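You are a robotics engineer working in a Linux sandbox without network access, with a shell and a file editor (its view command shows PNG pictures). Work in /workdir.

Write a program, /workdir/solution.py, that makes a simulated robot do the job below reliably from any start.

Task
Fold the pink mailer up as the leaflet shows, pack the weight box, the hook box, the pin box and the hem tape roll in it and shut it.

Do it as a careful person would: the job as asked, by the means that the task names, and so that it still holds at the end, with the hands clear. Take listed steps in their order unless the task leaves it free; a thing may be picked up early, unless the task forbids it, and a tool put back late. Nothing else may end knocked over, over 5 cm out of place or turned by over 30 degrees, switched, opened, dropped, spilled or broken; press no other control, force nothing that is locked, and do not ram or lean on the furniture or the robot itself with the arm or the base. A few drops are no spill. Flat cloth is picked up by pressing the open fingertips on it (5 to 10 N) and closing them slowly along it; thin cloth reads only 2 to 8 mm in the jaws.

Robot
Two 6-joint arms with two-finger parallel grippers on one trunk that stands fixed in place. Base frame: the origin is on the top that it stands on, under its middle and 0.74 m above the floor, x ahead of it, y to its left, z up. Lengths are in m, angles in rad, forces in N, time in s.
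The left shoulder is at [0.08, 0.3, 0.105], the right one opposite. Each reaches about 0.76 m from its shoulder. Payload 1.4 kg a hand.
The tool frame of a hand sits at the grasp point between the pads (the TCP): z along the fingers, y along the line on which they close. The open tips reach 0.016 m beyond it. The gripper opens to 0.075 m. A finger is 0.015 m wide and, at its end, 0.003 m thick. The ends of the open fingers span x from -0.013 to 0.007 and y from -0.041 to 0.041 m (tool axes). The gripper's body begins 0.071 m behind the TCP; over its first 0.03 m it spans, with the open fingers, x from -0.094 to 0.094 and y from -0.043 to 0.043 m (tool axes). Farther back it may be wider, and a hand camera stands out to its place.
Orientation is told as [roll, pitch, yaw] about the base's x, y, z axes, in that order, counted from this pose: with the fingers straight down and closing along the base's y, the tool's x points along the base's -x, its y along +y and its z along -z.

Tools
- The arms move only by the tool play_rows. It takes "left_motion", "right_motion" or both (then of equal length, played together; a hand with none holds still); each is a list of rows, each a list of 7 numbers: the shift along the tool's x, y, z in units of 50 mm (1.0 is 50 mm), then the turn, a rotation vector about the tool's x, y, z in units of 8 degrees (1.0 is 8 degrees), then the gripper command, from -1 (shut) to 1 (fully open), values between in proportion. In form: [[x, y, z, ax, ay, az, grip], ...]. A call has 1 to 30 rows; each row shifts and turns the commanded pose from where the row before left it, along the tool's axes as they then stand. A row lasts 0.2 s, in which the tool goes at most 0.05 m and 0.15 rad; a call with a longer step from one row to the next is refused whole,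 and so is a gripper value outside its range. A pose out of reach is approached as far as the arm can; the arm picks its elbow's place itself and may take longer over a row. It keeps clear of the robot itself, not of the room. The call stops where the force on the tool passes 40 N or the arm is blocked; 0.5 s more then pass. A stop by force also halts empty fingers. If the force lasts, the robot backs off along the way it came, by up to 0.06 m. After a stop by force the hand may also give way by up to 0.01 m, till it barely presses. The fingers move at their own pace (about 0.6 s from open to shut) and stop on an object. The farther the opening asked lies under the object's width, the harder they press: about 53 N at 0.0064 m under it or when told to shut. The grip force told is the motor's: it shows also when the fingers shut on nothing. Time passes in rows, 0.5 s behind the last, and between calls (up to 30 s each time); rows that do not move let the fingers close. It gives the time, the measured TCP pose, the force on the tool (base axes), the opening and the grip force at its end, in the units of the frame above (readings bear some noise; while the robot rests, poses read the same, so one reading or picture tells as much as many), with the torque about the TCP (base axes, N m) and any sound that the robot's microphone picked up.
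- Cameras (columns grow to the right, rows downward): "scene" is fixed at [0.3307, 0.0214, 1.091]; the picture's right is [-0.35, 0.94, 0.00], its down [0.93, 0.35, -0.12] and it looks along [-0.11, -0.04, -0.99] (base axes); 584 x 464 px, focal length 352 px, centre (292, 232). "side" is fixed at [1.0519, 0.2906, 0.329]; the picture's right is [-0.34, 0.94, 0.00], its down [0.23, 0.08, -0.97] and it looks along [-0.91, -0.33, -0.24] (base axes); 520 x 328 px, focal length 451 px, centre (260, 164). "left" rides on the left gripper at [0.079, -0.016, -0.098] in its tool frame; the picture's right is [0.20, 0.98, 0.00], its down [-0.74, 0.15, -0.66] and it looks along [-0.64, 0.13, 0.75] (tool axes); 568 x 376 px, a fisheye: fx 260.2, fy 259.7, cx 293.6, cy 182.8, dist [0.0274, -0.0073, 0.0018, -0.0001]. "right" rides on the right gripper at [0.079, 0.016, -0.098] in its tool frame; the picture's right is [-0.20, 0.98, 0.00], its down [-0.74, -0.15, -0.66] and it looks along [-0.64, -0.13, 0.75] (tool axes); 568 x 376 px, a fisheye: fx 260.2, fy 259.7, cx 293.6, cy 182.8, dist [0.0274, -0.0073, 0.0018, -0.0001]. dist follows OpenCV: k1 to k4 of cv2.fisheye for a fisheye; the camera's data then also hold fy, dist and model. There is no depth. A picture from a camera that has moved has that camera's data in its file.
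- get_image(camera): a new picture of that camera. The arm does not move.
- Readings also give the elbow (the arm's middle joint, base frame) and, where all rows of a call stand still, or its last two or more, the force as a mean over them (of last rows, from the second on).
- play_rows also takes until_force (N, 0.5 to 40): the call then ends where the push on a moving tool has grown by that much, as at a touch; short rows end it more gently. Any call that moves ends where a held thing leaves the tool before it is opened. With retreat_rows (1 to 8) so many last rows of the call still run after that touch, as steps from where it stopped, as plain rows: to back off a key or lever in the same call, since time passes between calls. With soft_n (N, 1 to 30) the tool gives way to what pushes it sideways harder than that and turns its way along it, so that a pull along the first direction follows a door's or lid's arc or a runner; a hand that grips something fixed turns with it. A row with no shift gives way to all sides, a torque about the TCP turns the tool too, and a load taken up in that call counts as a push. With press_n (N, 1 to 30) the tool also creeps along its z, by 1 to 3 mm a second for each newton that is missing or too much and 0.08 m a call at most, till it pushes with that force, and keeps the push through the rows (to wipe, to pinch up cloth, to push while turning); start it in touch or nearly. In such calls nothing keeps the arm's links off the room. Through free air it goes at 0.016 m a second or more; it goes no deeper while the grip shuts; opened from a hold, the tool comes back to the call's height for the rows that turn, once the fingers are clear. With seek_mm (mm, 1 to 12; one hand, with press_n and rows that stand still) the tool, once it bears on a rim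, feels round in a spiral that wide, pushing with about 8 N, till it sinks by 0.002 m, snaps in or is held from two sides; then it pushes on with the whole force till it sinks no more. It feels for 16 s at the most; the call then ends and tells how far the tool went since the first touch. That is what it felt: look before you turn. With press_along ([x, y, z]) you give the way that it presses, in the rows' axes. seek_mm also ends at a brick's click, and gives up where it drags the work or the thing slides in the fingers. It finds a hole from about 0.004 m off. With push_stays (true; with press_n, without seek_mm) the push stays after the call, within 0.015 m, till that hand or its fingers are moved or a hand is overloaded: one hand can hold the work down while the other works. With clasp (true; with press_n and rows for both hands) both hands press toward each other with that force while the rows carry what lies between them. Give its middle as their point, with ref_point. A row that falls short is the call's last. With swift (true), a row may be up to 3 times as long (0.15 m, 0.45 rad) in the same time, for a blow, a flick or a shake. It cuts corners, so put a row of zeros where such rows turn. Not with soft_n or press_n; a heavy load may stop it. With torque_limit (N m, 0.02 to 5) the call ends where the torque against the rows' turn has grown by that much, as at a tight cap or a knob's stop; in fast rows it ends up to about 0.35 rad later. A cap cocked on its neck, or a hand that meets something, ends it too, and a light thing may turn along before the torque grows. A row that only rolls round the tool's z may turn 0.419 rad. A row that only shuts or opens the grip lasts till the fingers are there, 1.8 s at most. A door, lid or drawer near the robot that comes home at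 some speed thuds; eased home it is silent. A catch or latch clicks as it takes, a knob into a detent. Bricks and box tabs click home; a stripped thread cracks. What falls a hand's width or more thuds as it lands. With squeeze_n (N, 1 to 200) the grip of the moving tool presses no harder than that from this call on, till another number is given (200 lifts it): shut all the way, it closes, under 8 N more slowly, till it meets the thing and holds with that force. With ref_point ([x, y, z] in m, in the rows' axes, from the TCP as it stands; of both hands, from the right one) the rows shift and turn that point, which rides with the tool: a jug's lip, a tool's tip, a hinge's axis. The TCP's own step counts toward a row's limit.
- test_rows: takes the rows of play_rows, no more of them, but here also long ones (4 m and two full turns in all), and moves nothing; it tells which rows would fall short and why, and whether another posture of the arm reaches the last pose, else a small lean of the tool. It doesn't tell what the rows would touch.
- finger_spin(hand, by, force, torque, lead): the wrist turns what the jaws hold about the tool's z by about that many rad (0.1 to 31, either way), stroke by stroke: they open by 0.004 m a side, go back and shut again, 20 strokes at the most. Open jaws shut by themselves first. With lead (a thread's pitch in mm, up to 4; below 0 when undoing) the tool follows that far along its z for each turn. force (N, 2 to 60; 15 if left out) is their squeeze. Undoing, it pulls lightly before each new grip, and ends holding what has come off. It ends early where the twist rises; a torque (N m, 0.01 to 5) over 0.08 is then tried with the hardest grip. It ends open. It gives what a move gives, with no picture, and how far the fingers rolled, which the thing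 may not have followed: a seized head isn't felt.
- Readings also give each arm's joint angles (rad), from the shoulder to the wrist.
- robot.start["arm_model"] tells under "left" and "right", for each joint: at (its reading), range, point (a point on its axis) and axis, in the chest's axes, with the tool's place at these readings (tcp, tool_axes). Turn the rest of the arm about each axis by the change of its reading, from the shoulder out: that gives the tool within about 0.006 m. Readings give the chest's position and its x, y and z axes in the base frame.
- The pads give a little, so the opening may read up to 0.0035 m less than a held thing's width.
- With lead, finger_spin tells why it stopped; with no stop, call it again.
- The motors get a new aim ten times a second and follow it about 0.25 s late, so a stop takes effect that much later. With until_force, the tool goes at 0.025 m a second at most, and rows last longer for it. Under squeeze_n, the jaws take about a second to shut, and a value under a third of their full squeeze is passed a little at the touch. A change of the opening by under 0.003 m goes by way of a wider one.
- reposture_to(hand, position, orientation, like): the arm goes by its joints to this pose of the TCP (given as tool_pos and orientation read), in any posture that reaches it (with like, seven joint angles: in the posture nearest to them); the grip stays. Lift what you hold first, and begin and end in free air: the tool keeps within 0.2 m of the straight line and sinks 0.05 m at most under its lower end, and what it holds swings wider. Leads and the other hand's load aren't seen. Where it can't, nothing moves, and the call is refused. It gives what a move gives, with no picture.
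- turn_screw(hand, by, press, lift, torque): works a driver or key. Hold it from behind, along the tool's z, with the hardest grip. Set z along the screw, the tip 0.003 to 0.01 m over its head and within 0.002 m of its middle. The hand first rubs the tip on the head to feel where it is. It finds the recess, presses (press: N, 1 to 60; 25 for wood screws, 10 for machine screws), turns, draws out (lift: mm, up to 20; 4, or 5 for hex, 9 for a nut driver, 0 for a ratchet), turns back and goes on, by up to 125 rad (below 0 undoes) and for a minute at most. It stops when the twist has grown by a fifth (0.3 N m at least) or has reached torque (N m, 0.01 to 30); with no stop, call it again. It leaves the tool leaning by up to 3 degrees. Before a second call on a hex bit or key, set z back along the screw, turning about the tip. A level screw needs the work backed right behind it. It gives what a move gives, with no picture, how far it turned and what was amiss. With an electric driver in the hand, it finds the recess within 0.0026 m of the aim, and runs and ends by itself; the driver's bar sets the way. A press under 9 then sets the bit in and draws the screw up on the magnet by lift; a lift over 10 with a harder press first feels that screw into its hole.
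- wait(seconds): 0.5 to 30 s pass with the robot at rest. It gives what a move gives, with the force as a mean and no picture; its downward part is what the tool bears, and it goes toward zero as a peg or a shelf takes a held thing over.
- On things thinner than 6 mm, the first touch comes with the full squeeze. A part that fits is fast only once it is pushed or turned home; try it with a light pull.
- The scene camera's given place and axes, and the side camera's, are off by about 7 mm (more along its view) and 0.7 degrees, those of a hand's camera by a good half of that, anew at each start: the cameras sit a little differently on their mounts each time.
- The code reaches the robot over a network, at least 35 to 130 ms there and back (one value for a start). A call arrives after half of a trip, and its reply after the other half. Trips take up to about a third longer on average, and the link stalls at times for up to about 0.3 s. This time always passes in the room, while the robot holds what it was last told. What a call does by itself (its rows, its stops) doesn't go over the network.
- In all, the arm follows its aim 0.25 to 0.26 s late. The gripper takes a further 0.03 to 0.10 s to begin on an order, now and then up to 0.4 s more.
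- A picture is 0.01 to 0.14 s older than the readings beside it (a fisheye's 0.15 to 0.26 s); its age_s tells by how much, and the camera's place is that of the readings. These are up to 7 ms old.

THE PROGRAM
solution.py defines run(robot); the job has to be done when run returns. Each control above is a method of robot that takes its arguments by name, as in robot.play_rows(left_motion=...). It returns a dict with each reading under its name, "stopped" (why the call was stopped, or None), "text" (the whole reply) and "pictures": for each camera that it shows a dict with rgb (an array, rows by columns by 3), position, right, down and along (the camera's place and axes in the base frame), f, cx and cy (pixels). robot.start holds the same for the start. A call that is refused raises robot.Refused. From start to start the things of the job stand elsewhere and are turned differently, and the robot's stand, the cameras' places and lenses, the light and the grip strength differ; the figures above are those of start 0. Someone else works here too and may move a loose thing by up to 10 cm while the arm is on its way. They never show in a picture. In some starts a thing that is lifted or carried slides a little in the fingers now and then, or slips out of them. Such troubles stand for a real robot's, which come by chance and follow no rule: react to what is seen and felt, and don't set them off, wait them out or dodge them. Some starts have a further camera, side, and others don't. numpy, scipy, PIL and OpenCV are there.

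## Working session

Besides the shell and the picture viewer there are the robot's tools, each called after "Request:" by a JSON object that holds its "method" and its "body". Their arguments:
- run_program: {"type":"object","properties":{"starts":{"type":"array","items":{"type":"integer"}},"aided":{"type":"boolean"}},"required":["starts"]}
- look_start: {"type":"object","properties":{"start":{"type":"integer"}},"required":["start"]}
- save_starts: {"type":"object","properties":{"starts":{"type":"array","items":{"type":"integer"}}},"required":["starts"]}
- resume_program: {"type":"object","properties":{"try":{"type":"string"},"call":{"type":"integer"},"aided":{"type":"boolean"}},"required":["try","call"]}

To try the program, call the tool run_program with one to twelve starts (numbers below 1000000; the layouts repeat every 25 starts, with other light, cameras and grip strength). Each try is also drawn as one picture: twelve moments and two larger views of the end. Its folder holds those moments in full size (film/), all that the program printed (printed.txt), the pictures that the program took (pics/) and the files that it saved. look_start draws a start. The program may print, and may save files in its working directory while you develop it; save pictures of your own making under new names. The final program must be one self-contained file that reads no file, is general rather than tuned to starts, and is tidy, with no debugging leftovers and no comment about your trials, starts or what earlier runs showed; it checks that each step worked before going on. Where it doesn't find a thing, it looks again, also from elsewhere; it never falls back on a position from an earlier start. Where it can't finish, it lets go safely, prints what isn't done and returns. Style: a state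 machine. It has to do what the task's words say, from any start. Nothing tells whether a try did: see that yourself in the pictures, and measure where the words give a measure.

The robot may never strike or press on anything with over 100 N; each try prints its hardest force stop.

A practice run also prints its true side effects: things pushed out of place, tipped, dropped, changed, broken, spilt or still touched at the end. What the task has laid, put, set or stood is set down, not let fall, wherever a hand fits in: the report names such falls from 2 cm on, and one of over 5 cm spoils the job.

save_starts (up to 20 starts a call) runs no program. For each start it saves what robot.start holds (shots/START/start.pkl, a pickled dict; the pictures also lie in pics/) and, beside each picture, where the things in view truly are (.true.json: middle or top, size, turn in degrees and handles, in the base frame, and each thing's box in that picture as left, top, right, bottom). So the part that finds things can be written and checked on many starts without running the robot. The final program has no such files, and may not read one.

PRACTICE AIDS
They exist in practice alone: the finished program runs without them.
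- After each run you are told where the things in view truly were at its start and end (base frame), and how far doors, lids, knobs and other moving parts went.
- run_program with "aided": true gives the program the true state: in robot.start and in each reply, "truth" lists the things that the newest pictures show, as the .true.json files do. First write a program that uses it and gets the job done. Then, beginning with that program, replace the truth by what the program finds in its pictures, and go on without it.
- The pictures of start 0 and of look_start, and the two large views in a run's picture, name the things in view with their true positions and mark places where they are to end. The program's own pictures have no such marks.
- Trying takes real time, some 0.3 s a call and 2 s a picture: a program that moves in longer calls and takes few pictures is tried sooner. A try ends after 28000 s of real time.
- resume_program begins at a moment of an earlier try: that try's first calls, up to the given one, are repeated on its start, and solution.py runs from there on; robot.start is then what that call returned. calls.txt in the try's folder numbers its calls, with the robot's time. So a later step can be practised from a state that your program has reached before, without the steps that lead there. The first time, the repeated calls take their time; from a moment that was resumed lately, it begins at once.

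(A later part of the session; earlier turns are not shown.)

```bash
cd /workdir/src; cat d_motion.py e_plan.py
```

```text
# ---------------------------------------------------------------- moving

ROW_TURN = 0.115
FAST, STEADY, SLOW = 38.0, 10.0, 4.0


class Aim:
    """A tool pose to pass through, with the finger gap, the pace (mm a row) and the fingertips' push (N)."""

    def __init__(self, pose, gap, step=STEADY, push=(0, 0, 0)):
        self.pose, self.gap, self.step, self.push = pose, gap, step, np.array(push, float)


def between(start, end, share):
    """The tool pose a share of the way from one to another, the fingertips going straight."""
    R = start.R @ turn(turn_vector(start.R.T @ end.R) * share)
    return Frame(R, start(TIP) * (1 - share) + end(TIP) * share - R @ TIP)


def row_count(start, end, step, swing=ROW_TURN):
    distance = max(np.linalg.norm(end.p - start.p), np.linalg.norm(end(TIP) - start(TIP)))
    return max(1, int(np.ceil(max(distance / step, np.linalg.norm(turn_vector(start.R.T @ end.R)) / swing))))


def rows_needed(last, aim):
    return max(row_count(last.pose, aim.pose, aim.step), int(np.linalg.norm(aim.push - last.push) / 3))


def blend(last, aim, count):
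    return [Aim(between(last.pose, aim.pose, share), last.gap + (aim.gap - last.gap) * share, aim.step,
                last.push + (aim.push - last.push) * share) for share in np.arange(1, count + 1) / count]


def joint_line(a, b, step=0.07):
    return np.linspace(a, b, int(np.abs(b - a).max() / step) + 2)


def joint_length(chain):
    return np.abs(np.diff(chain, axis=0)).max(1).sum()


def joints_of(side, pose):
    return solve_joints(side, pose.R, pose.p)[0][0]


class Rig:
    """The two arms. Poses are true ones: the joints' bias, drag and give are made up for."""

    def __init__(self, robot):
        self.robot = robot
        self.reply = robot.start
        self.bias = {side: np.zeros(6) for side in SIDES}
        self.foot = {side: Frame() for side in SIDES}
        self.slack = {side: np.zeros(6) for side in SIDES}
        self.clicks = 0
        self.sent, self.told = {}, {}
        for side in SIDES:
            self.take_over(side, min(FULL_GAP, self.gap(side)))
        self.random = np.random.default_rng(0)

    def take_over(self, side, gap):
        self.sent[side] = self.read(side)
        self.told[side] = Aim(self.pose(side), gap)

    def correct(self, side, bias, shift):
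        self.bias[side], self.foot[side] = bias, Frame(p=shift)
        self.told[side] = Aim(self.foot[side] @ tool_frame(side, joints_of(side, self.told[side].pose) + bias), self.told[side].gap)

    def read(self, side):
        R = Rotation.from_euler('xyz', self.reply[f'{side}_orientation']).as_matrix() @ DOWN
        return Frame(R, 1000 * np.array(self.reply[f'{side}_tool_pos']))

    def gap(self, side):
        return 1000 * self.reply[f'{side}_finger_gap']

    def joints(self, side):
        return joints_of(side, self.read(side)) + self.bias[side]

    def pose(self, side):
        return self.foot[side] @ tool_frame(side, self.joints(side))

    def balls(self, side):
        """The arm where it is and where it has been sent."""
        return arm_balls(side, [self.joints(side), joints_of(side, self.sent[side])], [self.gap(side)] * 2)

    def call(self, name, **arguments):
        try:
            reply = getattr(self.robot, name)(**arguments)
        except self.robot.Refused as refusal:
            raise Trouble(f'{name} was refused: {refusal}')
        self.clicks += str(reply.get('heard')).count('click')
        return reply

    def rest(self, seconds=0.5):
        self.reply = self.call('wait', seconds=seconds)

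    def rows(self, side, way):
        """One aim for each row of a way."""
        return [row for last, aim in zip([self.told[side]] + way, way) for row in blend(last, aim, rows_needed(last, aim))]

    def paired_rows(self, aims):
        """Rows that bring both hands to their aims at the same time."""
        count = max(rows_needed(self.told[side], aim) for side, aim in aims.items())
        return {side: blend(self.told[side], aim, count) for side, aim in aims.items()}

    def command(self, side, aim):
        """The pose to ask for so that the soft, dragging joints come to rest at the aim."""
        q, last = (joints_of(side, self.foot[side].inverse() @ pose) for pose in (aim.pose, self.told[side].pose))
        self.slack[side] = np.clip(self.slack[side] + 3 * (q - last) / DRAG, -1, 1)
        self.told[side] = aim
        return tool_frame(side, np.clip(straining(side, q, aim.push) - self.bias[side] + DRAG * self.slack[side], LOW, HIGH))

    def play(self, rows, loose=False, **options):
        """Play rows of aims for one hand or both; the shorter list waits at its end.

        With `loose`, card that slides out from between the fingers is no reason to give up.
        """
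        motions = {side: [] for side in rows}
        for k in range(max(map(len, rows.values()))):
            aims = {side: some[min(k, len(some) - 1)] for side, some in rows.items()}
            goals = {side: self.command(side, aim) for side, aim in aims.items()}
            for left in range(max(row_count(self.sent[side], goals[side], 48, 0.147) for side in rows), 0, -1):
                for side, aim in aims.items():
                    pose, self.sent[side] = self.sent[side], between(self.sent[side], goals[side], 1 / left)
                    spin = np.degrees(turn_vector(pose.R.T @ self.sent[side].R))
                    grip = np.clip(2 * aim.gap / FULL_GAP - 1, -1, 1)
                    motions[side].append([float(v) for v in (*pose.local(self.sent[side].p) / 50, *spin / 8, grip)])
        for first in range(0, max(map(len, motions.values())), 30):
            part = {f'{side}_motion': motion[first:first + 30] for side, motion in motions.items()}
            self.reply = self.call('play_rows', **part, **options)
            why = self.reply['stopped'] or next((key for key in self.reply if 'out of reach' in key), None)
            if why:
                for side in SIDES if self.reply['stopped'] else rows:
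                    self.take_over(side, self.told[side].gap)
                if loose and 'left the tool' in why:
                    return self.play(self.paired_rows({side: some[-1] for side, some in rows.items()}), loose, **options)
                raise (Slipped if 'left the tool' in why else Trouble)(f'the arm was held up: {why}')

    def move(self, side, way, **options):
        self.play({side: self.rows(side, way)}, **options)

    def load(self, side):
        """The push (N) that would explain how far the fingertips are from where they were sent."""
        q = self.joints(side)
        torque = (joints_of(side, self.sent[side]) + self.bias[side] - q) * STIFFNESS
        noise = DRAG * STIFFNESS
        motion = tip_motion(side, q)[0]
        return np.linalg.lstsq(motion / noise[:, None], torque / noise, rcond=None)[0]

    def lag(self, side):
        """How far the fingertips are short of their aim."""
        return self.told[side].pose(TIP) - self.pose(side)(TIP)

    def push_for(self, side, shift):
        """The push (N) that bends the arm so that the fingertips shift that far."""
        motion = tip_motion(side, self.joints(side))[0]
        return np.linalg.solve(motion.T @ (motion / STIFFNESS[:, None]), shift)

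    def follow(self, stages, resting=None, most=6.0):
        """Pass through stages of aims, pushing up to `most` newtons harder where the fingertips lag.

        The `resting` hand bears on something firm, so its height is left alone.
        """
        extra = dict.fromkeys(SIDES, np.zeros(3))
        for aims in stages:
            for attempt in range(3):
                self.play(self.paired_rows({side: Aim(aim.pose, aim.gap, aim.step, aim.push + extra[side])
                                            for side, aim in aims.items()}), True)
                lags = {side: self.lag(side) * [1, 1, side != resting] for side in aims}
                self.watch(lags, extra)
                for side, lag in lags.items():
                    push = extra[side] + 0.7 * self.push_for(side, lag)
                    extra[side] = push * min(1, most / (np.linalg.norm(push) + 1e-9))
                if max(map(np.linalg.norm, lags.values())) < 4.5:
                    break

    def clearance(self, side, joints, gap, blocks, other):
        """Gaps to the table and the things on it, and to the robot, for each posture."""
        balls = arm_balls(side, joints, gap)
        things = block_gaps(balls[:, MOVING], RADII[MOVING], blocks)
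        return things, robot_gaps(balls, other)

    def route(self, side, start, goal, gap, blocks, margin=18.0):
        """Postures that lead through free air from one posture to another."""
        other = self.balls(OTHER[side])
        ends = self.clearance(side, np.array([start, goal]), gap, blocks, other)

        def advance(a, b):
            """The last posture on the straight way that is reached freely."""
            q = joint_line(a, b)
            away = [np.abs(q - end).max(1) * 40 for end in (start, goal)]
            free = wrist_reach(q) > min(85, wrist_reach([start, goal]).min() - 1)
            for gaps, at_ends, wanted in zip(self.clearance(side, q, gap, blocks, other), ends, (margin, 25.0)):
                free &= gaps >= np.minimum(wanted, np.minimum(at_ends[0] + away[0], at_ends[1] + away[1]) - 2)
            return b if free.all() else q[max(0, free.argmin() - 1)]

        def shifted(q, shifts):
            pose = tool_frame(side, q)
            moved, room = solve_joints(side, [pose.R] * len(shifts), pose.p + np.array(shifts))
            return list(np.clip(moved, LOW + 0.03, HIGH - 0.03)[room > -0.3])

        def shortened(chain):
            if len(chain) < 3:
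                return chain
            k = next((k for k in range(len(chain) - 1, 1, -1) if advance(chain[0], chain[k]) is chain[k]), 1)
            return chain[:1] + shortened(chain[k:])

        if advance(start, goal) is goal:
            return [start, goal]
        trees = []
        for end in (start, goal):
            back = -tool_frame(side, end).R[:, 2]
            ways = [way * reach for reach in (40, 90, 150) for way in (EZ, back, unit(EZ + back))]
            trees.append([[end]] + [[end, q] for q in shifted(end, ways) if advance(end, q) is q])
        joined = sorted(((a, b) for a in trees[0] for b in trees[1]), key=lambda pair: joint_length(pair[0] + pair[1][::-1]))
        for a, b in joined[1:40]:
            if advance(a[-1], b[-1]) is b[-1]:
                return a + b[::-1]
        for attempt in range(600):
            via = start + (goal - start) * self.random.uniform(size=6) + self.random.normal(size=6) * 0.4
            via = np.clip(via - vec(0, 0.25, 0.2, 0, 0, 0), np.maximum(LOW + 0.1, vec(-3, -0.5, 0.9, -3, -3, -3)), HIGH - 0.1)
            chains = {}
            for k in (attempt % 2, 1 - attempt % 2):
                nearest = min(trees[k], key=lambda chain: np.abs(chain[-1] - via).sum())
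                aim, via = via, advance(nearest[-1], via)
                chains[k] = nearest + [via]
                if np.abs(via - nearest[-1]).max() > 0.03:
                    trees[k].append(chains[k])
            if via is aim:
                return shortened(chains[0] + chains[1][-2::-1])
        raise Trouble(f'no free way for the {side} arm')

    def travel_rows(self, side, goal, gap, blocks, margin=18.0):
        last = self.told[side].pose
        (start, end), room = solve_joints(side, [last.R, goal.R], [last.p, goal.p])
        if room[1] < 0:
            raise Trouble(f'a pose is out of the {side} arm\'s reach')
        chain = self.route(side, np.clip(start, LOW + 0.01, HIGH - 0.01), end, gap, blocks, margin)
        way = []
        for a, b in zip(chain, chain[1:]):
            fine = [tool_frame(side, q) for q in joint_line(a, b, 0.015)]
            for here, ahead in zip(fine, fine[1:] + [None]):
                if ahead is None or row_count(last, ahead, FAST) > 1:
                    way.append(Aim(here, gap, FAST))
                    last = here
        return self.rows(side, way)

    def travel(self, side, goal, gap, blocks, margin=18.0):
        self.play({side: self.travel_rows(side, goal, gap, blocks, margin)})


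# ---------------------------------------------------------------- choosing postures

ANY_AXES = np.array([lean(heading, tilt, camera)
                     for tilt, count in ((0, 1), (12, 6), (24, 12), (36, 16), (48, 20), (60, 24))
                     for heading in np.arange(count) * 360 / count for camera in range(0, 360, 24)])


def shortfall(values, wanted, scale):
    return (np.maximum(0, wanted - values) / scale) ** 2


def cramped(gaps, wanted):
    return shortfall(gaps, wanted, 5) + shortfall(gaps, 15, 0.7)


def at_tip(R, point):
    """The tool pose that has the middle between the fingertips at a point."""
    return Frame(R, point - R @ TIP)


def backed(side, pose, distance):
    """The pose drawn back along the fingers, leaning as far as the joints' limits make it."""
    tip = pose(TIP - EZ * distance)
    for _ in range(12):
        pose = tool_frame(side, np.clip(joints_of(side, at_tip(pose.R, tip)), LOW + 0.05, HIGH - 0.05))
    return pose


def cheapest_chain(states, costs, weights):
    """One state from each stage, so that the states' costs and the steps between them are least."""
    total, back, last = None, [], None
    for stage, cost in zip(states, costs):
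        keep = np.argsort(cost)[:min(450, np.isfinite(cost).sum())]
        if not len(keep):
            raise Trouble('a place is out of reach')
        here = stage[keep] * weights
        if last is None:
            total, came = cost[keep], None
        else:
            strides = ((last[:, None] - here) ** 2).sum(-1)
            steps = total[:, None] + strides + strides ** 2 / 5
            total, came = steps.min(0) + cost[keep], steps.argmin(0)
        back.append((keep, came))
        last = here
    index, chain = total.argmin(), []
    for keep, came in reversed(back):
        chain.append(keep[index])
        index = index if came is None else came[index]
    return chain[::-1], total.min()


class Stage:
    """Hand poses, in the mailer's frame, any of which would do at one moment of a stroke."""

    def __init__(self, side, axes, tips, blocks, gap=0.0, push=(0, 0, 0), bias=0.0, most=220):
        self.side, self.blocks, self.gap, self.push = side, blocks, gap, np.array(push, float)
        places = tips - axes @ TIP
        balls = hand_balls(side, gap) @ axes.transpose(0, 2, 1) + places[:, None]
        cost = bias + shortfall(block_gaps(balls, (RADII + MARGINS)[:HAND_COUNT], blocks), 0, 2)
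        self.axes, self.places, self.cost, self.most = axes, places, cost, most

    def pose(self, index):
        return Frame(self.axes[index], self.places[index])

    def rate(self, frame, room_blocks, others=None):
        """Joints for each pose with the mailer at a place, and how cramped each posture is."""
        side = self.side
        q, room = solve_joints(side, frame.R @ self.axes, frame(self.places))
        rough = np.where(room > 0.07, self.cost + shortfall(room, 0.3, 0.12), np.inf)
        keep = np.argsort(rough)[:min(self.most, (rough < rough.min() + 60).sum())]
        cost = np.full(len(q), np.inf)
        if len(keep):
            balls = arm_balls(side, q[keep], self.gap)
            gaps = np.minimum(block_gaps(balls[:, MOVING], (RADII + MARGINS)[MOVING], room_blocks),
                              block_gaps(frame.local(balls[:, BEHIND_HAND]), (RADII + MARGINS)[BEHIND_HAND], self.blocks))
            cost[keep] = rough[keep] + shortfall(gaps, 0, 2.5) + cramped(robot_gaps(balls, others), 35)
            if np.linalg.norm(self.push) > 2.5:
                asked = arm_balls(side, straining(side, q[keep], frame.R @ self.push), self.gap)
                gaps = np.minimum(robot_gaps(asked, others), block_gaps(asked[:, MOVING], RADII[MOVING], FEET))
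                cost[keep] += cramped(gaps, 32)
        return q, cost


def pointing(side, point, blocks, push=(0, 0, 0)):
    """The shut fingertips at a point, any way round that spares the wrist."""
    strain = (np.linalg.norm(np.cross(ANY_AXES @ HAND, push), axis=1) / 900) ** 2
    return Stage(side, ANY_AXES, point, blocks, 0.0, push, strain)


def pressing(side, point, blocks, push):
    """The shut fingertips bearing down on a point."""
    axes = ANY_AXES[ANY_AXES[:, 2, 2] < -cosd(30)]
    return Stage(side, axes, point + EZ * 3, blocks, 0.0, push, (np.linalg.norm(np.cross(axes @ HAND, EZ), axis=1) / 70) ** 2)


class Stroke:
    """The least cramped way through some stages, with the mailer at a place; `alike` takes the same choice in each."""

    def __init__(self, stages, frame, room_blocks, others=None, alike=False):
        self.side = stages[0].side
        states, costs = zip(*(stage.rate(frame, room_blocks, others) for stage in stages))
        if alike:
            self.chain, self.cost = [sum(costs).argmin()] * len(stages), sum(costs).min()
            if self.cost == np.inf:
                raise Trouble('a place is out of reach')
        else:
            self.chain, self.cost = cheapest_chain(states, costs, vec(3, 3, 3, 3, 3, 2.2))
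        self.aims = [Aim(frame @ stage.pose(k), stage.gap, STEADY, frame.R @ stage.push) for stage, k in zip(stages, self.chain)]
        self.joints = np.array([q[k] for q, k in zip(states, self.chain)])
        self.note = ' '.join(str(round(c[k])) for c, k in zip(costs, self.chain)) + ' ' + ' | '.join(d for d,_ in __import__('itertools').groupby(describe(a.pose.R) for a in self.aims))

    def balls(self, part=slice(None)):
        """The arm at each stage, and where it is sent in order to push."""
        postures = []
        for q, aim in list(zip(self.joints, self.aims))[part]:
            postures.append(arm_balls(self.side, q, aim.gap))
            if np.linalg.norm(aim.push) > 2.5:
                postures.append(arm_balls(self.side, straining(self.side, q, aim.push), aim.gap))
        return np.vstack(postures)


def describe(R):
    z = R[:, 2]
    return '%d>%d c%d' % (round(np.degrees(np.arccos(-z[2]))), np.degrees(np.arctan2(z[1], z[0])), np.degrees(np.arctan2(R[1, 0], R[0, 0])))
```

```bash
cd /workdir/src; cat f_job.py
```

```text
# ---------------------------------------------------------------- the folds, in the mailer's frame

BALANCE = vec(0, 50, 0)
FRICTION = 0.6
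PIN = 7.0
WINGS = ('left lid wing', 'right lid wing')

# Rolling in a side flap. Each stage gives the box's roll, the back wall's angle, the outer wall's angle, the angle
# of the two creases beyond it and the leading finger's place on the inner wall (along, depth); then either the
# hand's tilt and gap, or how far up the outer wall the trailing finger bears.
FLAP_STAGES = [
    (10, 91, -4, 0, 92, 30, 55, 0, 0),
    (10, 91, -4, 0, 90, -22, 55, 0, 0),
    (10, 91, -4, 0, 50, -21, 55, 0, 0),
    (0, 72, 12, 6, 48, -9, 55, 0, 0),
    (0, 72, 33, 14, 46, -3, 55, 0, 0),
    (0, 72, 50, 26, 45, -2, 55, 20, 0),
    (0, 72, 52, 40, 45, -2, 55, 58, 0),
    (0, 76, 68, 44, 45, -2, 0, 0, 38),
    (0, 91, 90, 46, 45, -2, 0, 0, 40),
    (0, 90, 90, 60, 45, -2, 0, 0, 42),
    (0, 89, 90, 71, 51, -2, 0, 0, 27),
    (0, 89, 90, 76, 60, -2, 0, 0, 14),
]


def flap_parts(end):
    return [f'{end} {part}' for part in ('outer wall', 'wall top', 'inner wall')]


def end_parts(end):
    return flap_parts(end) + [f'{end} front ear', f'{end} back ear']


class Grip:
    """A pinch on a standing panel: the hand's pose in the mailer's frame once the creases are at the angles."""

    def __init__(self, panel, angles, pose):
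        self.panel, self.angles, self.pose = panel, angles, pose

    def found(self, mailer):
        """The hand's pose for taking hold of the panel as it stands; a wall or flap turns to the fingers by itself."""
        wanted = Mailer(Frame(), self.angles).panel_frames()[self.panel]
        pose = mailer.panel_frames()[self.panel] @ wanted.inverse() @ self.pose
        share = 1 if 'wall' in self.panel else 0.5 if 'tuck' in self.panel else 0
        return at_tip(between(pose, mailer.frame @ self.pose, share).R, pose(TIP))


def front_grips(angle):
    """Grips on the front wall; a positive tilt leans the hand toward the nearer end."""
    hinge = Frame(about(EX, 90 - angle), (0, -HALF_WIDTH, 0))
    return [Grip('front wall', {'front wall': angle}, hinge @ at_tip(lean(180 * (x > 0), tilt, camera), vec(x, 0, 36)))
            for x in (-50, 50) for tilt in (-30, -15, 0, 15, 30) for camera in (0, 180)]


def ear_grips(end):
    ear = f'{end} back ear'
    return [Grip(ear, {'back wall': 91, ear: 90}, at_tip(lean(90, tilt, -90), vec(END[end] * EAR_HINGE, 20, 26)))
            for tilt in (15, 25, 35)]


def end_grips(end):
    wall = f'{end} outer wall'
    return [Grip(wall, {wall: 90}, at_tip(lean(90, tilt, camera), vec(END[end] * 94.5, y, 32)))
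            for y in (-25, 0, 25) for tilt in (-15, 0, 15, 30) for camera in (-90, 90)]


FRONT_GRIPS = front_grips(86)
STEEP_GRIPS = front_grips(102)
EAR_GRIPS = {end: ear_grips(end) for end in SIDES}
END_GRIPS = {end: end_grips(end) for end in SIDES}


def hand_stage(side, poses, blocks, gap, push=(0, 0, 0)):
    return Stage(side, np.array([pose.R for pose in poses]), np.array([pose(TIP) for pose in poses]), blocks, gap, push)


def held_panels(grip):
    return end_parts(grip.panel.split()[0]) if 'outer' in grip.panel else [grip.panel] + ['lid'] * ('tuck' in grip.panel)


def gripping(side, grips, shape):
    """The grips as one stage."""
    return hand_stage(side, [grip.pose for grip in grips], shape.folded(grips[0].angles).blocks(held_panels(grips[0])), 20.0)


def finding(side, grips, shape, push=(0, 0, 0)):
    """The grips on the panel as it stands, as one stage."""
    return hand_stage(side, [grip.found(shape) for grip in grips], shape.blocks(held_panels(grips[0])), 20.0, push)


def riding(side, shape, panel, point, force=None, blocks=()):
    """The fingertips at a place on the flat blank, carried along by a panel; force is added to what the crease needs."""
    part, frame = PANELS[panel], shape.panel_frames()[panel]
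    if force is not None:
        force += crease_torque(panel, shape.angles[panel]) / ((point - part.hinge) @ part.outward)
    return pointing(side, frame(point), shape.blocks() + list(blocks), frame.R[:, 2] * (force or 0))


def wall_stages(shape, wall):
    """Stages that get under a wall, push it over and down, and let it spring back; and what the holder keeps clear of.

    The way in under the back wall is at the lid's far corner, and from there down behind the rising lid.
    """
    back = wall == 'back wall'

    def bent(angle):
        """The lid bends back where it meets the holding hand."""
        return shape.folded({wall: angle, 'lid': -1.25 * max(0, angle - 103) * back})

    def behind(angle, depth, pushing=True):
        force = back * np.interp(angle, (60, 100, 130), (1, 2, 7)) if pushing else None
        return riding('right', bent(angle), wall, vec(48, 113 * PANELS[wall].outward[1], depth), force)

    if back:
        path = [(0, 0, 112, 285, 25), (0, 0, 106, 280, -20), (0, 0, 74, 254, -22), (18, 12, 72, 246, -12),
                (34, 18, 68, 215, -12), (48, 12, 60, 170, -12)]
        entry = [riding('right', shape.folded({wall: angle, 'lid': lid}), 'lid', vec(*point)) for angle, lid, *point in path]
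    else:
        path = [(0, 48, -150, 25), (0, 48, -146, -20), (0, 48, -121, -24), (30, 48, -114, -14)]
        entry = [riding('right', shape.folded({wall: angle}), wall, vec(*point)) for angle, *point in path]
    stops = [(65, -5), (90, -5), (115, -3), (133, -3), (138, -4)] + [(146, -4), (152, -4)] * (not back)
    over = [behind(*stop) for stop in stops]
    away = [behind(*stop, False) for stop in ((stops[-1][0] - 15, -9), (105, -9), (80, -35))]
    clear = bent(110).blocks() + bent(stops[-1][0]).blocks(('lid', 'tuck flap') + WINGS)
    return entry + over + away, pressing('left', vec(45, -13, CARD) if back else vec(35, 22, CARD), clear, -EZ * 10)


def ear_stages(shape, ear, peak=153):
    """Stages that lead the fingertips down behind an ear and round its crease, low enough not to tip its wall."""
    x, y = PANELS[ear].outward[0], PANELS[PANELS[ear].parent].outward[1]
    side, start = ear.split()[0], shape.angles[ear]
    wings = [block for tipped in (-8, 5, 18)
             for block in shape.folded({'back wall': min(95, shape.angles['back wall'] + tipped)}).halo(WINGS, 10)]

    def behind(angle, depth, height, force=None):
        point = vec(x * 136, y * (HALF_WIDTH + height), depth)
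        return riding(side, shape.folded({ear: angle}), ear, point, force, wings)

    entry = shape.panel_frames()[ear](vec(x * 136, y * (HALF_WIDTH + 25), -22))
    if start < 0:
        along = vec(x * (EAR_HINGE + 40 * cosd(start)), y * (HALF_WIDTH + 25), 57 * sind(start) - 24)
        entry = shape.panel_frames()[PANELS[ear].parent](along)
    first = max(start + 15, 0)
    angles = np.linspace(first, peak, int((peak - first) / 22) + 2)
    pushes = [behind(angle, -5, np.interp(angle, (70, 120), (15, 32)), 0) for angle in angles]
    return ([pointing(side, entry, shape.blocks() + wings + shape.halo([ear], 8))] + pushes
            + [behind(peak - 20, -7, 50), behind(peak - 40, -7, 80)])


def rolled(end, roll):
    """The mailer's frame with one end raised, the other end's crease staying on the table."""
    pivot, R = vec(-END[end] * HALF_LENGTH, 0, 0), about(EY, -END[end] * roll)
    return Frame(R, pivot - R @ pivot)


def flap_stages(shape, side, first):
    """Stages that lift a side flap, stand its outer wall up with one finger and roll its inner wall in with the other."""
    (outer, top, inner), end, stages = flap_parts(side), END[side], []
    ways = [(y, sway, camera) for y in (-12, 0, 12) for sway in (-36, -24, -12, 0, 12, 24, 36) for camera in (-90, 90)]
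    ys, sways, _ = np.array(ways).T
    for roll, back, wall, curl, along, depth, tilt, gap, height in FLAP_STAGES:
        state = shape.moved(rolled(side, roll)).folded({'back wall': back if first else 89, outer: wall, top: curl, inner: curl})
        frames = state.panel_frames()
        leading = frames[inner](vec(end * (INNER_HINGE + along), 0, depth))
        force = crease_torque(inner, curl) / along
        push = frames[inner].R[:, 2] * force
        if height:
            span = leading - frames[outer](vec(end * (HALF_LENGTH + height), 0, -2))
            tilt, gap = np.degrees(np.arctan2(span[2], -end * span[0])), np.linalg.norm(span) - 4
            torque = crease_torque(outer, wall) - force * (along + 65 * cosd(2 * curl))
            push = push + frames[outer].R[:, 2] * max(0, torque) / (height if wall < 90 else 62) - EZ * np.interp(curl, (46, 60), (0, 3.5))
        axes = np.array([lean(90 + 90 * end, tilt, camera) @ about(EY, sway) for _, sway, camera in ways])
        tips = leading + vec(end * cosd(tilt), 0, -sind(tilt)) * (gap / 2 + 2) + axes[:, :, 2] * 3 + ys[:, None] * EY
        blocks = state.blocks(end_parts(side)) + state.halo(WINGS + ('lid',), 15)
        stages.append(Stage(side, axes, tips, blocks, gap, push, (sways / 35) ** 2 + ((ys - 12) / 8) ** 2))
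    return stages


# ---------------------------------------------------------------- packing, in the mailer's frame

def placing_stages(side, notion, shape):
    return [hand_stage(side, [place @ grip for grip in notion.grips()], shape.blocks(), notion.width) for place in notion.way_in()]


def sweep_stages(side, shape):
    """The open fingers go down in front of the first two boxes and push them to the back."""
    return [hand_stage(side, [at_tip(lean(90, tilt, -90), vec(0, y, z)) for tilt in (6, 12, 18, 24, 30)], shape.blocks(), 70)
            for y, z in ((-42, 90), (-40, 13), (11, 13), (-5, 13), (-25, 90))]


# ---------------------------------------------------------------- shutting, in the mailer's frame

def tuck_pinches(side, slants, places):
    """Hand poses on the flat blank that pinch the tuck flap, coming from its free edge or slanting in from the side."""
    flat = [np.column_stack([np.cross(closing, -EY), closing, -EY]) for closing in (EZ, -EZ)]
    return [at_tip(about(EZ, -END[side] * slant) @ R, vec(END[side] * x, TUCK_HINGE + y, CARD / 2))
            for slant in slants for R in flat for x, y in places]


def tuck_grips(side):
    upright = {'back wall': 89, 'lid': 0, 'tuck flap': 0}
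    frame = Mailer(Frame(), upright).panel_frames()['tuck flap']
    return [Grip('tuck flap', upright, frame @ pose) for pose in tuck_pinches(side, (15, 30, 45, 60), [(-25, 18), (0, 18)])]


TUCK_GRIPS = {side: tuck_grips(side) for side in SIDES}


def wing_stages(shape, side, peak=146):
    """Stages that lead the fingertips round a lid wing's crease from behind, and let it spring back."""
    wing = f'{side} lid wing'

    def behind(angle, depth, force=None):
        return riding(side, shape.folded({wing: angle}), wing, 
                      vec(END[side] * np.interp(angle, (10, 35, 100), (124, 129, 123)), 203, depth), force)

    first = shape.angles[wing]
    pushes = [behind(angle, -4, 0) for angle in np.linspace(first + 10, peak, int((peak - first) / 22) + 1)]
    return [behind(first, -26)] + pushes + [behind(peak - 20, -8), behind(105, -9), behind(80, -30)]


CREASED = {'lid': 12, 'tuck flap': 52}
TUCK_STOPS = [(-5, 0), (-10, 25), (-14, 50), (-14, 75), (-14, 100), (8, 78), (26, 60), (42, 48)]


def tuck_stages(shape, side):
    """The lid's and the tuck flap's angles while a pinch creases the flap, then draws the lid and its wings down."""
    pinches, stages = tuck_pinches(side, (15, 30, 45, 60, 75), [(x, 26) for x in (0, 25, 50)]), []
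    for lid, tuck in TUCK_STOPS:
        state = shape.folded({'lid': lid, 'tuck flap': tuck})
        frame = state.panel_frames()['tuck flap']
        stages.append(hand_stage(side, [frame @ pinch for pinch in pinches], state.blocks(['tuck flap']), 3.0, -EZ * 2))
    for shift in (vec(0, 44, 0), vec(0, 44, -55)):
        stages.append(hand_stage(side, [frame @ Frame(p=shift) @ pinch for pinch in pinches], state.blocks(['tuck flap']), 26.0))
    return stages


# Shutting with one open hand: the front finger bears the tuck flap down and bends it in, the rear finger joins in to
# lower the lid and then presses it home alone. Each stage gives the lid's and the flap's angle, and then either the
# hand's tilt and gap or how far the rear finger stays off the lid.
LOWERING = [(30, 66, 0, 62), (43, 74, 0, 62)]
TUCKING = [(47, 92, 9), (51, 107, 6), (55, 115, 0), (64, 114, -1), (72, 112, -1)]
HOMING = [(75, 102, 17, 50), (79, 98, 6, 60), (85, 93, 3, 64), (92, 89, 0, 64)]


def shut_stages(shape, side):
    ways, stages = [(sway, camera) for sway in (-36, -24, -12, 0, 12, 24, 36) for camera in (0, 180)], []
    first = shape.angles['lid'], shape.angles['tuck flap'] + 3, 0, 62
    for row in [first] * 2 + [row for row in LOWERING if row[0] > first[0] + 8] + TUCKING + HOMING:
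        lid, tuck, *hand = row
        state = shape.folded({'lid': lid, 'tuck flap': tuck})
        frames = state.panel_frames()
        front = frames['tuck flap'](vec(0, TUCK_HINGE + 37, 1))
        rear = frames['lid'](vec(0, TUCK_HINGE - 37, -hand[0] if row in TUCKING else 1))
        if row in TUCKING:
            hand = np.degrees(np.arctan2(*(rear - front)[:0:-1])), np.linalg.norm(rear - front)
        tilt, gap = hand
        half = vec(0, cosd(tilt), sind(tilt)) * gap / 2
        tips = (rear - half if row in HOMING else front + half) + EZ * 24 * (not stages)
        if row in HOMING:
            push = -EZ * np.interp(lid, (76, 92), (2, 7))
        else:
            push = frames['tuck flap'].R[:, 2] * 0.065 * np.clip(tuck - 52, 0, 50) - EZ * (lid > 52)
        axes = np.array([lean(90, tilt, camera) @ about(EY, sway) for sway, camera in ways])
        blocks = state.blocks(('lid', 'tuck flap', 'front wall') + WINGS)
        stages.append(Stage(side, axes, tips, blocks, gap, push, np.array([(sway / 24) ** 2 for sway, _ in ways])))
    return stages


def backstop_stages(shape, side):
    """Stages that set the fingertips behind the back wall."""
    blocks = [block for lid in (36, 72) for block in shape.folded({'lid': lid}).moved(Frame(p=-EY * 7)).blocks()]
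    return [pointing(side, vec(0, HALF_WIDTH + away, 48), blocks, -EY * force) for away, force in ((26, 0), (-1, 4))]
```

```bash
cd /workdir/src; sed -n 1,330p g_job.py
```

```text
# ---------------------------------------------------------------- the job

WATCH_POSE = {side: Frame(lean(60 * m, 40, -100 * m), (340, -290 * m, 200)) for side, m in MIRROR.items()}
CAMERAS = ('scene',) + SIDES
REGRIP = 60.0
DWELL = 8.0


class Job:
    def __init__(self, robot):
        self.rig = Rig(robot)
        self.eyes = Eyes(self.rig)
        self.mailer = self.edge = self.tray = self.hold = None
        self.notions, self.packed, self.locked = {}, [], []
        self.swept, self.placed_for = False, None

    @property
    def shape(self):
        return self.mailer.moved(Frame())

    @property
    def room(self):
        return [(self.edge, vec(-2000, 0, -100), vec(2000, 2000, 0)), self.tray] + FEET

    def angle(self, crease):
        return self.mailer.angles[crease]

    def go(self, side, pose, gap=0.0):
        self.rig.travel(side, pose, gap, self.room + self.mailer.blocks())

    def park(self, side):
        if np.linalg.norm(self.rig.told[side].pose.p - WATCH_POSE[side].p) > 5:
            self.go(side, WATCH_POSE[side], self.rig.told[side].gap)

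    def withdraw(self, side, distance=40.0):
        told = self.rig.told[side]
        self.rig.move(side, [Aim(told.pose, told.gap), Aim(backed(side, told.pose, distance), told.gap, 20)])

    def stroke(self, stages, alike=False):
        """The way through the stages from where the mailer lies, clear of the other arm as it stands."""
        stroke = Stroke(stages, self.mailer.frame, self.room, self.rig.balls(OTHER[stages[0].side]), alike)
        print('   stroke', stroke.side, round(stroke.cost), stroke.note)
        return stroke

    def press(self, side, aim):
        """Set the shut fingertips down and bear on the card."""
        self.go(side, Frame(p=EZ * 21) @ aim.pose)
        down = Frame(p=-EZ * 8) @ aim.pose
        self.rig.move(side, [Aim(down, 0, SLOW), Aim(down, 0, SLOW, aim.push[2] * EZ)])

    # ---- looking

    def viewpoints(self, side, count=6):
        """Hand poses, as unlike each other as may be, from which the camera sees much of the blank."""
        random, rim = self.rig.random, card_rims(self.mailer)
        axes = ANY_AXES[random.integers(len(ANY_AXES), size=2500)]
        places = random.uniform((140, -200, 80), (400, 200, 180), (len(axes), 3))
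        joints, room = solve_joints(side, axes, places)
        joints = joints[room > 0.25]
        things, robot = self.rig.clearance(side, joints, FULL_GAP, self.room, self.rig.balls(OTHER[side]))
        joints = joints[(things > 55) & (robot > 65)]
        showing = np.array([self.eyes.showing(side, tool_frame(side, q), rim) for q in joints])
        joints = joints[showing > np.percentile(showing, 60)] * vec(2, 1, 1, 1, 1, 0.7)
        chosen = [self.rig.joints(side) * vec(2, 1, 1, 1, 1, 0.7)]
        for _ in range(count):
            chosen.append(joints[np.linalg.norm(joints[:, None] - chosen, axis=2).min(1).argmax()])
        return [tool_frame(side, q / vec(2, 1, 1, 1, 1, 0.7)) for q in sorted(chosen[1:], key=lambda q: q[5])]

    def survey(self):
        """Find the blank, learn from it how the cameras and joints err, and then find the table's edge and the tray."""
        scenes, views = [self.eyes.take('scene')], []
        found = self.eyes.search(scenes[0], Mailer(Frame()), range(0, 360, 8))
        self.mailer, _ = self.eyes.fit(scenes, found, np.r_[12, 12, 5, [0] * len(CREASES)])
        self.edge = find_edge(scenes, self.mailer.frame)
        self.tray = Frame(), vec(-800, -800, 0), vec(800, 800, 26)
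        for side in SIDES:
            for number, pose in enumerate(self.viewpoints(side)):
                self.rig.travel(side, pose, FULL_GAP, self.room, 40)
                self.rig.rest()
                views.append(self.eyes.take(side))
                if side == 'left' and number % 2:
                    scenes.append(self.eyes.take('scene'))
            self.rig.travel(side, WATCH_POSE[side], FULL_GAP, self.room, 40)
        self.mailer = self.eyes.calibrate(scenes[:1] + views, self.mailer)
        for scene in scenes[1:]:
            scene.place = scenes[0].place
        self.edge = find_edge(scenes, self.mailer.frame)
        self.tray = find_tray(scenes), -np.r_[TRAY_SIZE, 0] / 2, np.r_[TRAY_SIZE, 52] / 2
        for name in NOTIONS:
            self.spot(name, scenes, self.tray[0].p, 150)

    def look(self, *worked, shift=8.0):
        """Bring what is known of the mailer up to date; the `worked` creases may be far from where they are thought."""
        doubts = [20 if name in worked else 6 if abs(self.angle(name)) > 10 else 3 for name in CREASES]
        pictures = [self.eyes.take(camera) for camera in CAMERAS]
        self.mailer = self.eyes.track(pictures, self.mailer, np.r_[shift, shift, shift / 2.5, doubts])

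    def inside(self, point):
        """Whether a point lies over the box's floor."""
        return (np.abs(self.mailer.frame.local(point)[:2]) < (HALF_LENGTH, HALF_WIDTH)).all()

    def standing(self, point):
        """The point dropped onto what is under it."""
        on_tray = (np.abs(self.tray[0].local(point)[:2]) < self.tray[2][:2]).all()
        return np.r_[point[:2], TRAY_FLOOR if on_tray else CARD if self.inside(point) else 0]

    def spot(self, name, pictures, near, reach):
        """Note where a thing stands, if the pictures show it within reach of a point."""
        frame = NOTIONS[name].find(pictures, self.standing(near), reach)
        if frame is not None and self.standing(frame.p)[2] != frame.p[2]:
            frame = NOTIONS[name].find(pictures, self.standing(frame.p), 20)
        if frame is not None:
            self.notions[name] = frame
        return frame is not None

    def hunt(self, name, side):
        """Look for a thing with a hand's camera and with the scene's, from one place after another."""
        tray, box = self.tray[0].p, self.mailer.frame.p
        for place in (tray, (tray + box) / 2, box):
            away = place - BASE[side]
            heading, reach = np.degrees(np.arctan2(away[1], away[0])), np.clip(np.linalg.norm(away) - 60, 220, 420)
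            self.go(side, Frame(lean(heading, 12, heading + 180), BASE[side] + unit(away) * reach + EZ * 175), FULL_GAP)
            if self.spot(name, [self.eyes.take(side)], place, 170) or self.spot(name, [self.eyes.take('scene')], place, 330):
                return
        raise Trouble(f'the {name} is not to be seen')

    # ---- where to work

    def crowding(self, centres, yaw, headroom=False):
        """How badly the mailer would fit at each centre: clear of the tray and the robot, and safe on the table.

        With `headroom`, a hand needs room over the tray.
        """
        turned, shape = Frame.flat(0, 0, yaw), self.shape
        points = turned(shape.rim_points()) + centres[:, None]
        raised = points[:, points[0, :, 2] > 6]
        robot = np.minimum(np.linalg.norm(raised[..., :2], axis=-1).min(1) - POST_RADIUS, block_gaps(raised, 0, FEET))
        tray = block_gaps(points * [1, 1, not headroom], 35 * headroom, [self.tray])
        inside = np.min([self.edge.local(centres + turned(point))[:, 1] - least
                         for point, least in ((vec(0, -20, 0), 36), (shape.balance(), 32), (vec(0, HALF_WIDTH, 0), 4))], 0)
        return shortfall(robot, 28, 3) + shortfall(tray, 14, 2.5 + 2 * headroom) + shortfall(inside, 0, 2)

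    def station(self, usual, tasks, headroom=False):
        """The place, near the usual one, where the hands have most room; and the strokes of the first task there.

        A task is the worker's stages, whether it takes the same choice in each, and the holder's stages.
        """
        here = self.mailer.frame
        grid = np.mgrid[-100:101:20, -160:161:20, 0:1].reshape(3, -1).T + vec(*usual[:2], 0)
        yaws = usual[2] + np.arange(-60, 61, 15)
        places = np.vstack([[*here.p[:2], usual[2] + wrap(here.yaw - usual[2])]] + [grid + EZ * yaw for yaw in yaws])
        priors = np.hstack([self.crowding(here.p[None], here.yaw, headroom) / 2] + [self.crowding(grid, yaw, headroom) for yaw in yaws])
        priors[1:] += 8 + (((places[1:] - usual) / vec(35, 45, 15)) ** 2).sum(1)
        hopes, best = priors.copy(), (np.inf,)
        for tried in range(45):
            k = hopes.argmin()
            if best[0] < hopes[k] + 15 * len(tasks):
                break
            frame, strokes = Frame.flat(*places[k]) if k else here, []
            try:
                for stages, alike, holding in tasks:
                    strokes.append(Stroke(stages, frame, self.room, None, alike))
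                    if holding and priors[k] + strokes[-1].cost < best[0]:
                        strokes.append(Stroke(holding, frame, self.room, strokes[-1].balls(), True))
                cost = sum(stroke.cost for stroke in strokes)
            except Trouble:
                cost = np.inf
            best = min(best, (priors[k] + cost, frame, strokes), key=lambda choice: choice[0])
            near = np.maximum(0, 1 - np.linalg.norm((places - places[k]) / vec(70, 70, 35), axis=1))
            hopes = np.maximum(hopes, priors + min(cost, 150) * near)
            hopes[k] = np.inf
        if best[0] > 500:
            raise Trouble('there is no room for the hands')
        print('   station', tried, round(best[0]), best[1].p[:2], round(best[1].yaw % 360), [round(s.cost) for s in best[2]])
        return best[1], *best[2][:2]

    def way_to(self, goal):
        """Places through which the mailer can slide and turn to a goal."""
        start = self.mailer.frame
        if goal is start:
            return [start]
        sweep = (goal.yaw - start.yaw + 120) % 360 - 120
        count = int(max(abs(sweep) / 15, np.linalg.norm(goal.p - start.p) / 40)) + 2
        yaws = start.yaw + np.linspace(0, sweep, count)[1:-1]
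        grid = np.mgrid[-140:141:10, -140:141:10, 0:1].reshape(3, -1).T + goal.p
        grid = grid[self.edge.local(grid)[:, 1] > 34]
        costs = [self.crowding(grid, yaw) + ((grid - goal.p) ** 2).sum(1) / 120 ** 2 for yaw in yaws]
        chain, cost = cheapest_chain([start.p[None]] + [grid] * len(yaws) + [goal.p[None]], [np.zeros(1)] + costs + [np.zeros(1)], 1 / 25)
        print('   way', round(cost))
        return [start] + [Frame.flat(*grid[k, :2], yaw) for k, yaw in zip(chain[1:], yaws)] + [goal]

    # ---- holding and carrying

    def take_hold(self, side, grip):
        """Pinch a panel and bring it to the grip's slope."""
        pose = grip.found(self.mailer)
        self.go(side, backed(side, pose, 48), 40)
        self.rig.move(side, [Aim(pose, 40, 12)])
        closing = [Aim(pose, gap) for gap in (20, 10, 0, 0)]
        if 'ear' not in grip.panel:
            closing.append(Aim(self.mailer.frame @ grip.pose, 0, 6))
            self.mailer = self.mailer.folded(grip.angles)
        self.rig.move(side, closing)
        self.hold = (side, grip)
        if self.rig.gap(side) < 1:
            raise Trouble(f'the fingers missed the {grip.panel}')
        self.look(shift=12)

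    def carry(self, frames):
        side = self.hold[0]
        held = self.mailer.frame.inverse() @ self.rig.told[side].pose
        raised = [Aim(Frame(p=EZ * 2) @ frame @ held, 0, 18) for frame in frames]
        self.rig.move(side, raised + [Aim(frames[-1] @ held, 0)])
        self.mailer = self.mailer.moved(frames[-1])

    def let_go(self):
        if self.hold:
            (side, grip), self.hold = self.hold, None
            pose = self.rig.told[side].pose
            self.rig.move(side, [Aim(pose, 0)] + [Aim(pose, 40)] * 3 + [Aim(backed(side, pose, 50), 40, 20)])
            self.look(grip.panel)

    def legs(self, grips, frames, last_side, others):
        """Holds and the stretches of the way that they carry, with few changes of grip.

        The last hold may be asked to be a given hand's, and to keep clear of the other arm's postures.
        """
        holds = [(side, grip) for side in SIDES for grip in grips]
        stages = [gripping(side, grips, self.shape) for side in SIDES]
        costs = [np.hstack([stage.rate(frame, self.room)[1] for stage in stages]) for frame in frames]
        ahead = np.hstack([stage.rate(frames[-1], self.room, others)[1] + (0 if last_side in (stage.side, None) else np.inf)
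                           for stage in stages])
        choices = []
        for cost in costs[::-1]:
            best = (ahead + cost).argmin()
            changed = REGRIP + ahead[best] + cost[best]
            choices.insert(0, (best, changed < ahead))
            ahead = cost + np.minimum(changed, ahead)
        now, legs = holds.index(self.hold) if self.hold in holds else None, []
        for frame, (best, change) in zip(frames, choices):
            if legs:
                legs[-1][1].append(frame)
            if now is None or change[now]:
                now = best
            if not legs or legs[-1][0] != holds[now]:
                legs.append((holds[now], [frame]))
        print('   legs', np.round(ahead.min()), [(s, describe(g.pose.R), g.pose(TIP).round().tolist(), len(f)) for (s, g), f in legs])
        return legs

    def bring(self, grips, goal, last_side=None, others=None):
        """Slide and turn the mailer to a goal, and keep hold of it."""
        for hold, stretch in self.legs(grips, self.way_to(goal), last_side, others):
            if hold != self.hold:
                self.let_go()
                self.park(OTHER[hold[0]])
                self.take_hold(*hold)
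            if len(stretch) > 1:
                self.park(OTHER[hold[0]])
                self.carry(stretch)
                self.look(shift=15)

    # ---- the folds

    def drag_to_edge(self):
        """Slide the blank till the front wall juts out over the table's edge."""
        here, base = self.edge.local(self.mailer.frame.p), self.edge.local(BASE['right'])
        goal = self.edge(vec(max(here[0], base[0] + 207), HALF_WIDTH + 8, 0))
        for attempt in range(4):
            frame = self.mailer.frame
            shift = frame.local(goal)
            if np.linalg.norm(shift) < 9:
                return
            points = BALANCE + unit(shift) * 60 + EZ * CARD + np.outer((0, 1), shift)
            push = unit(shift) * 10 * FRICTION - EZ * 7
            first, last = self.stroke([pressing('left', point, self.shape.blocks(), push) for point in points]).aims
            self.press('left', first)
            way, gone = frame.R @ unit(shift), 0.0
            while (goal - self.mailer.frame.p) @ way > 4 and self.mailer.frame.local(first.pose(TIP) + way * gone)[1] > -58:
                stride = min(40, 1.3 * (goal - self.mailer.frame.p) @ way + 3)
                gone += stride
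                R = between(first.pose, last.pose, min(1, gone / np.linalg.norm(shift))).R
                self.rig.move('left', [Aim(self.rig.told['left'].pose, 0, push=first.push),
                                       Aim(at_tip(R, first.pose(TIP) + way * gone - EZ * 8), 0, 6, first.push)])
                self.mailer = self.mailer.moved(Frame(p=way * 0.75 * stride) @ self.mailer.frame)
                self.look(shift=12)
            self.rig.move('left', [Aim(self.rig.told['left'].pose, 0, push=-EZ * 3)])
            self.withdraw('left', 30)
            self.look()
        raise Trouble('the blank does not slide to the edge')

    def fold_wall(self, wall):
        """The left hand pins the floor while the right hand pushes the wall over, then presses it down to set it."""
        stages, holding = wall_stages(self.shape, wall)
        self.park('right')
        work = Stroke(stages, self.mailer.frame, self.room)
        hold = Stroke([holding], self.mailer.frame, self.room, work.balls(slice(4, -3)))
        print('   press', round(hold.cost), hold.note)
        self.press('left', hold.aims[0])
        aims = self.stroke(stages).aims
        self.go('right', aims[0].pose)
        self.run('right', aims[1:-3])
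        self.rig.rest(DWELL)
        self.run('right', aims[-3:])
        self.mailer = self.mailer.folded({wall: 75, 'lid': -22} if wall == 'back wall' else
                                         {wall: 88, 'left front ear': -28, 'right front ear': -28})
        self.withdraw('left', 70)
        self.park('right')
        self.look(*([wall, 'lid'] if wall == 'back wall' else [wall, 'left front ear', 'right front ear']))

    def raise_front_wall(self):
        self.drag_to_edge()
        self.fold_wall('front wall')

    def raise_back_wall(self):
        stages, holding = wall_stages(self.shape, 'back wall')
        goal, *_ = self.station(vec(215, -75, 230), [(stages, False, [holding])])
        self.bring(FRONT_GRIPS + STEEP_GRIPS, goal)
        self.let_go()
        self.fold_wall('back wall')

    def fold_ear(self, ear, usual):
        side = ear.split()[0]
        goal, work, _ = self.station(usual, [(ear_stages(self.shape, ear), False, [gripping(OTHER[side], FRONT_GRIPS, self.shape)])])
        self.bring(FRONT_GRIPS, goal, OTHER[side], work.balls())
        aims = self.stroke(ear_stages(self.shape, ear)).aims
        self.go(side, aims[0].pose)
        self.run(side, aims[1:-2])
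        self.rig.rest(2)
```

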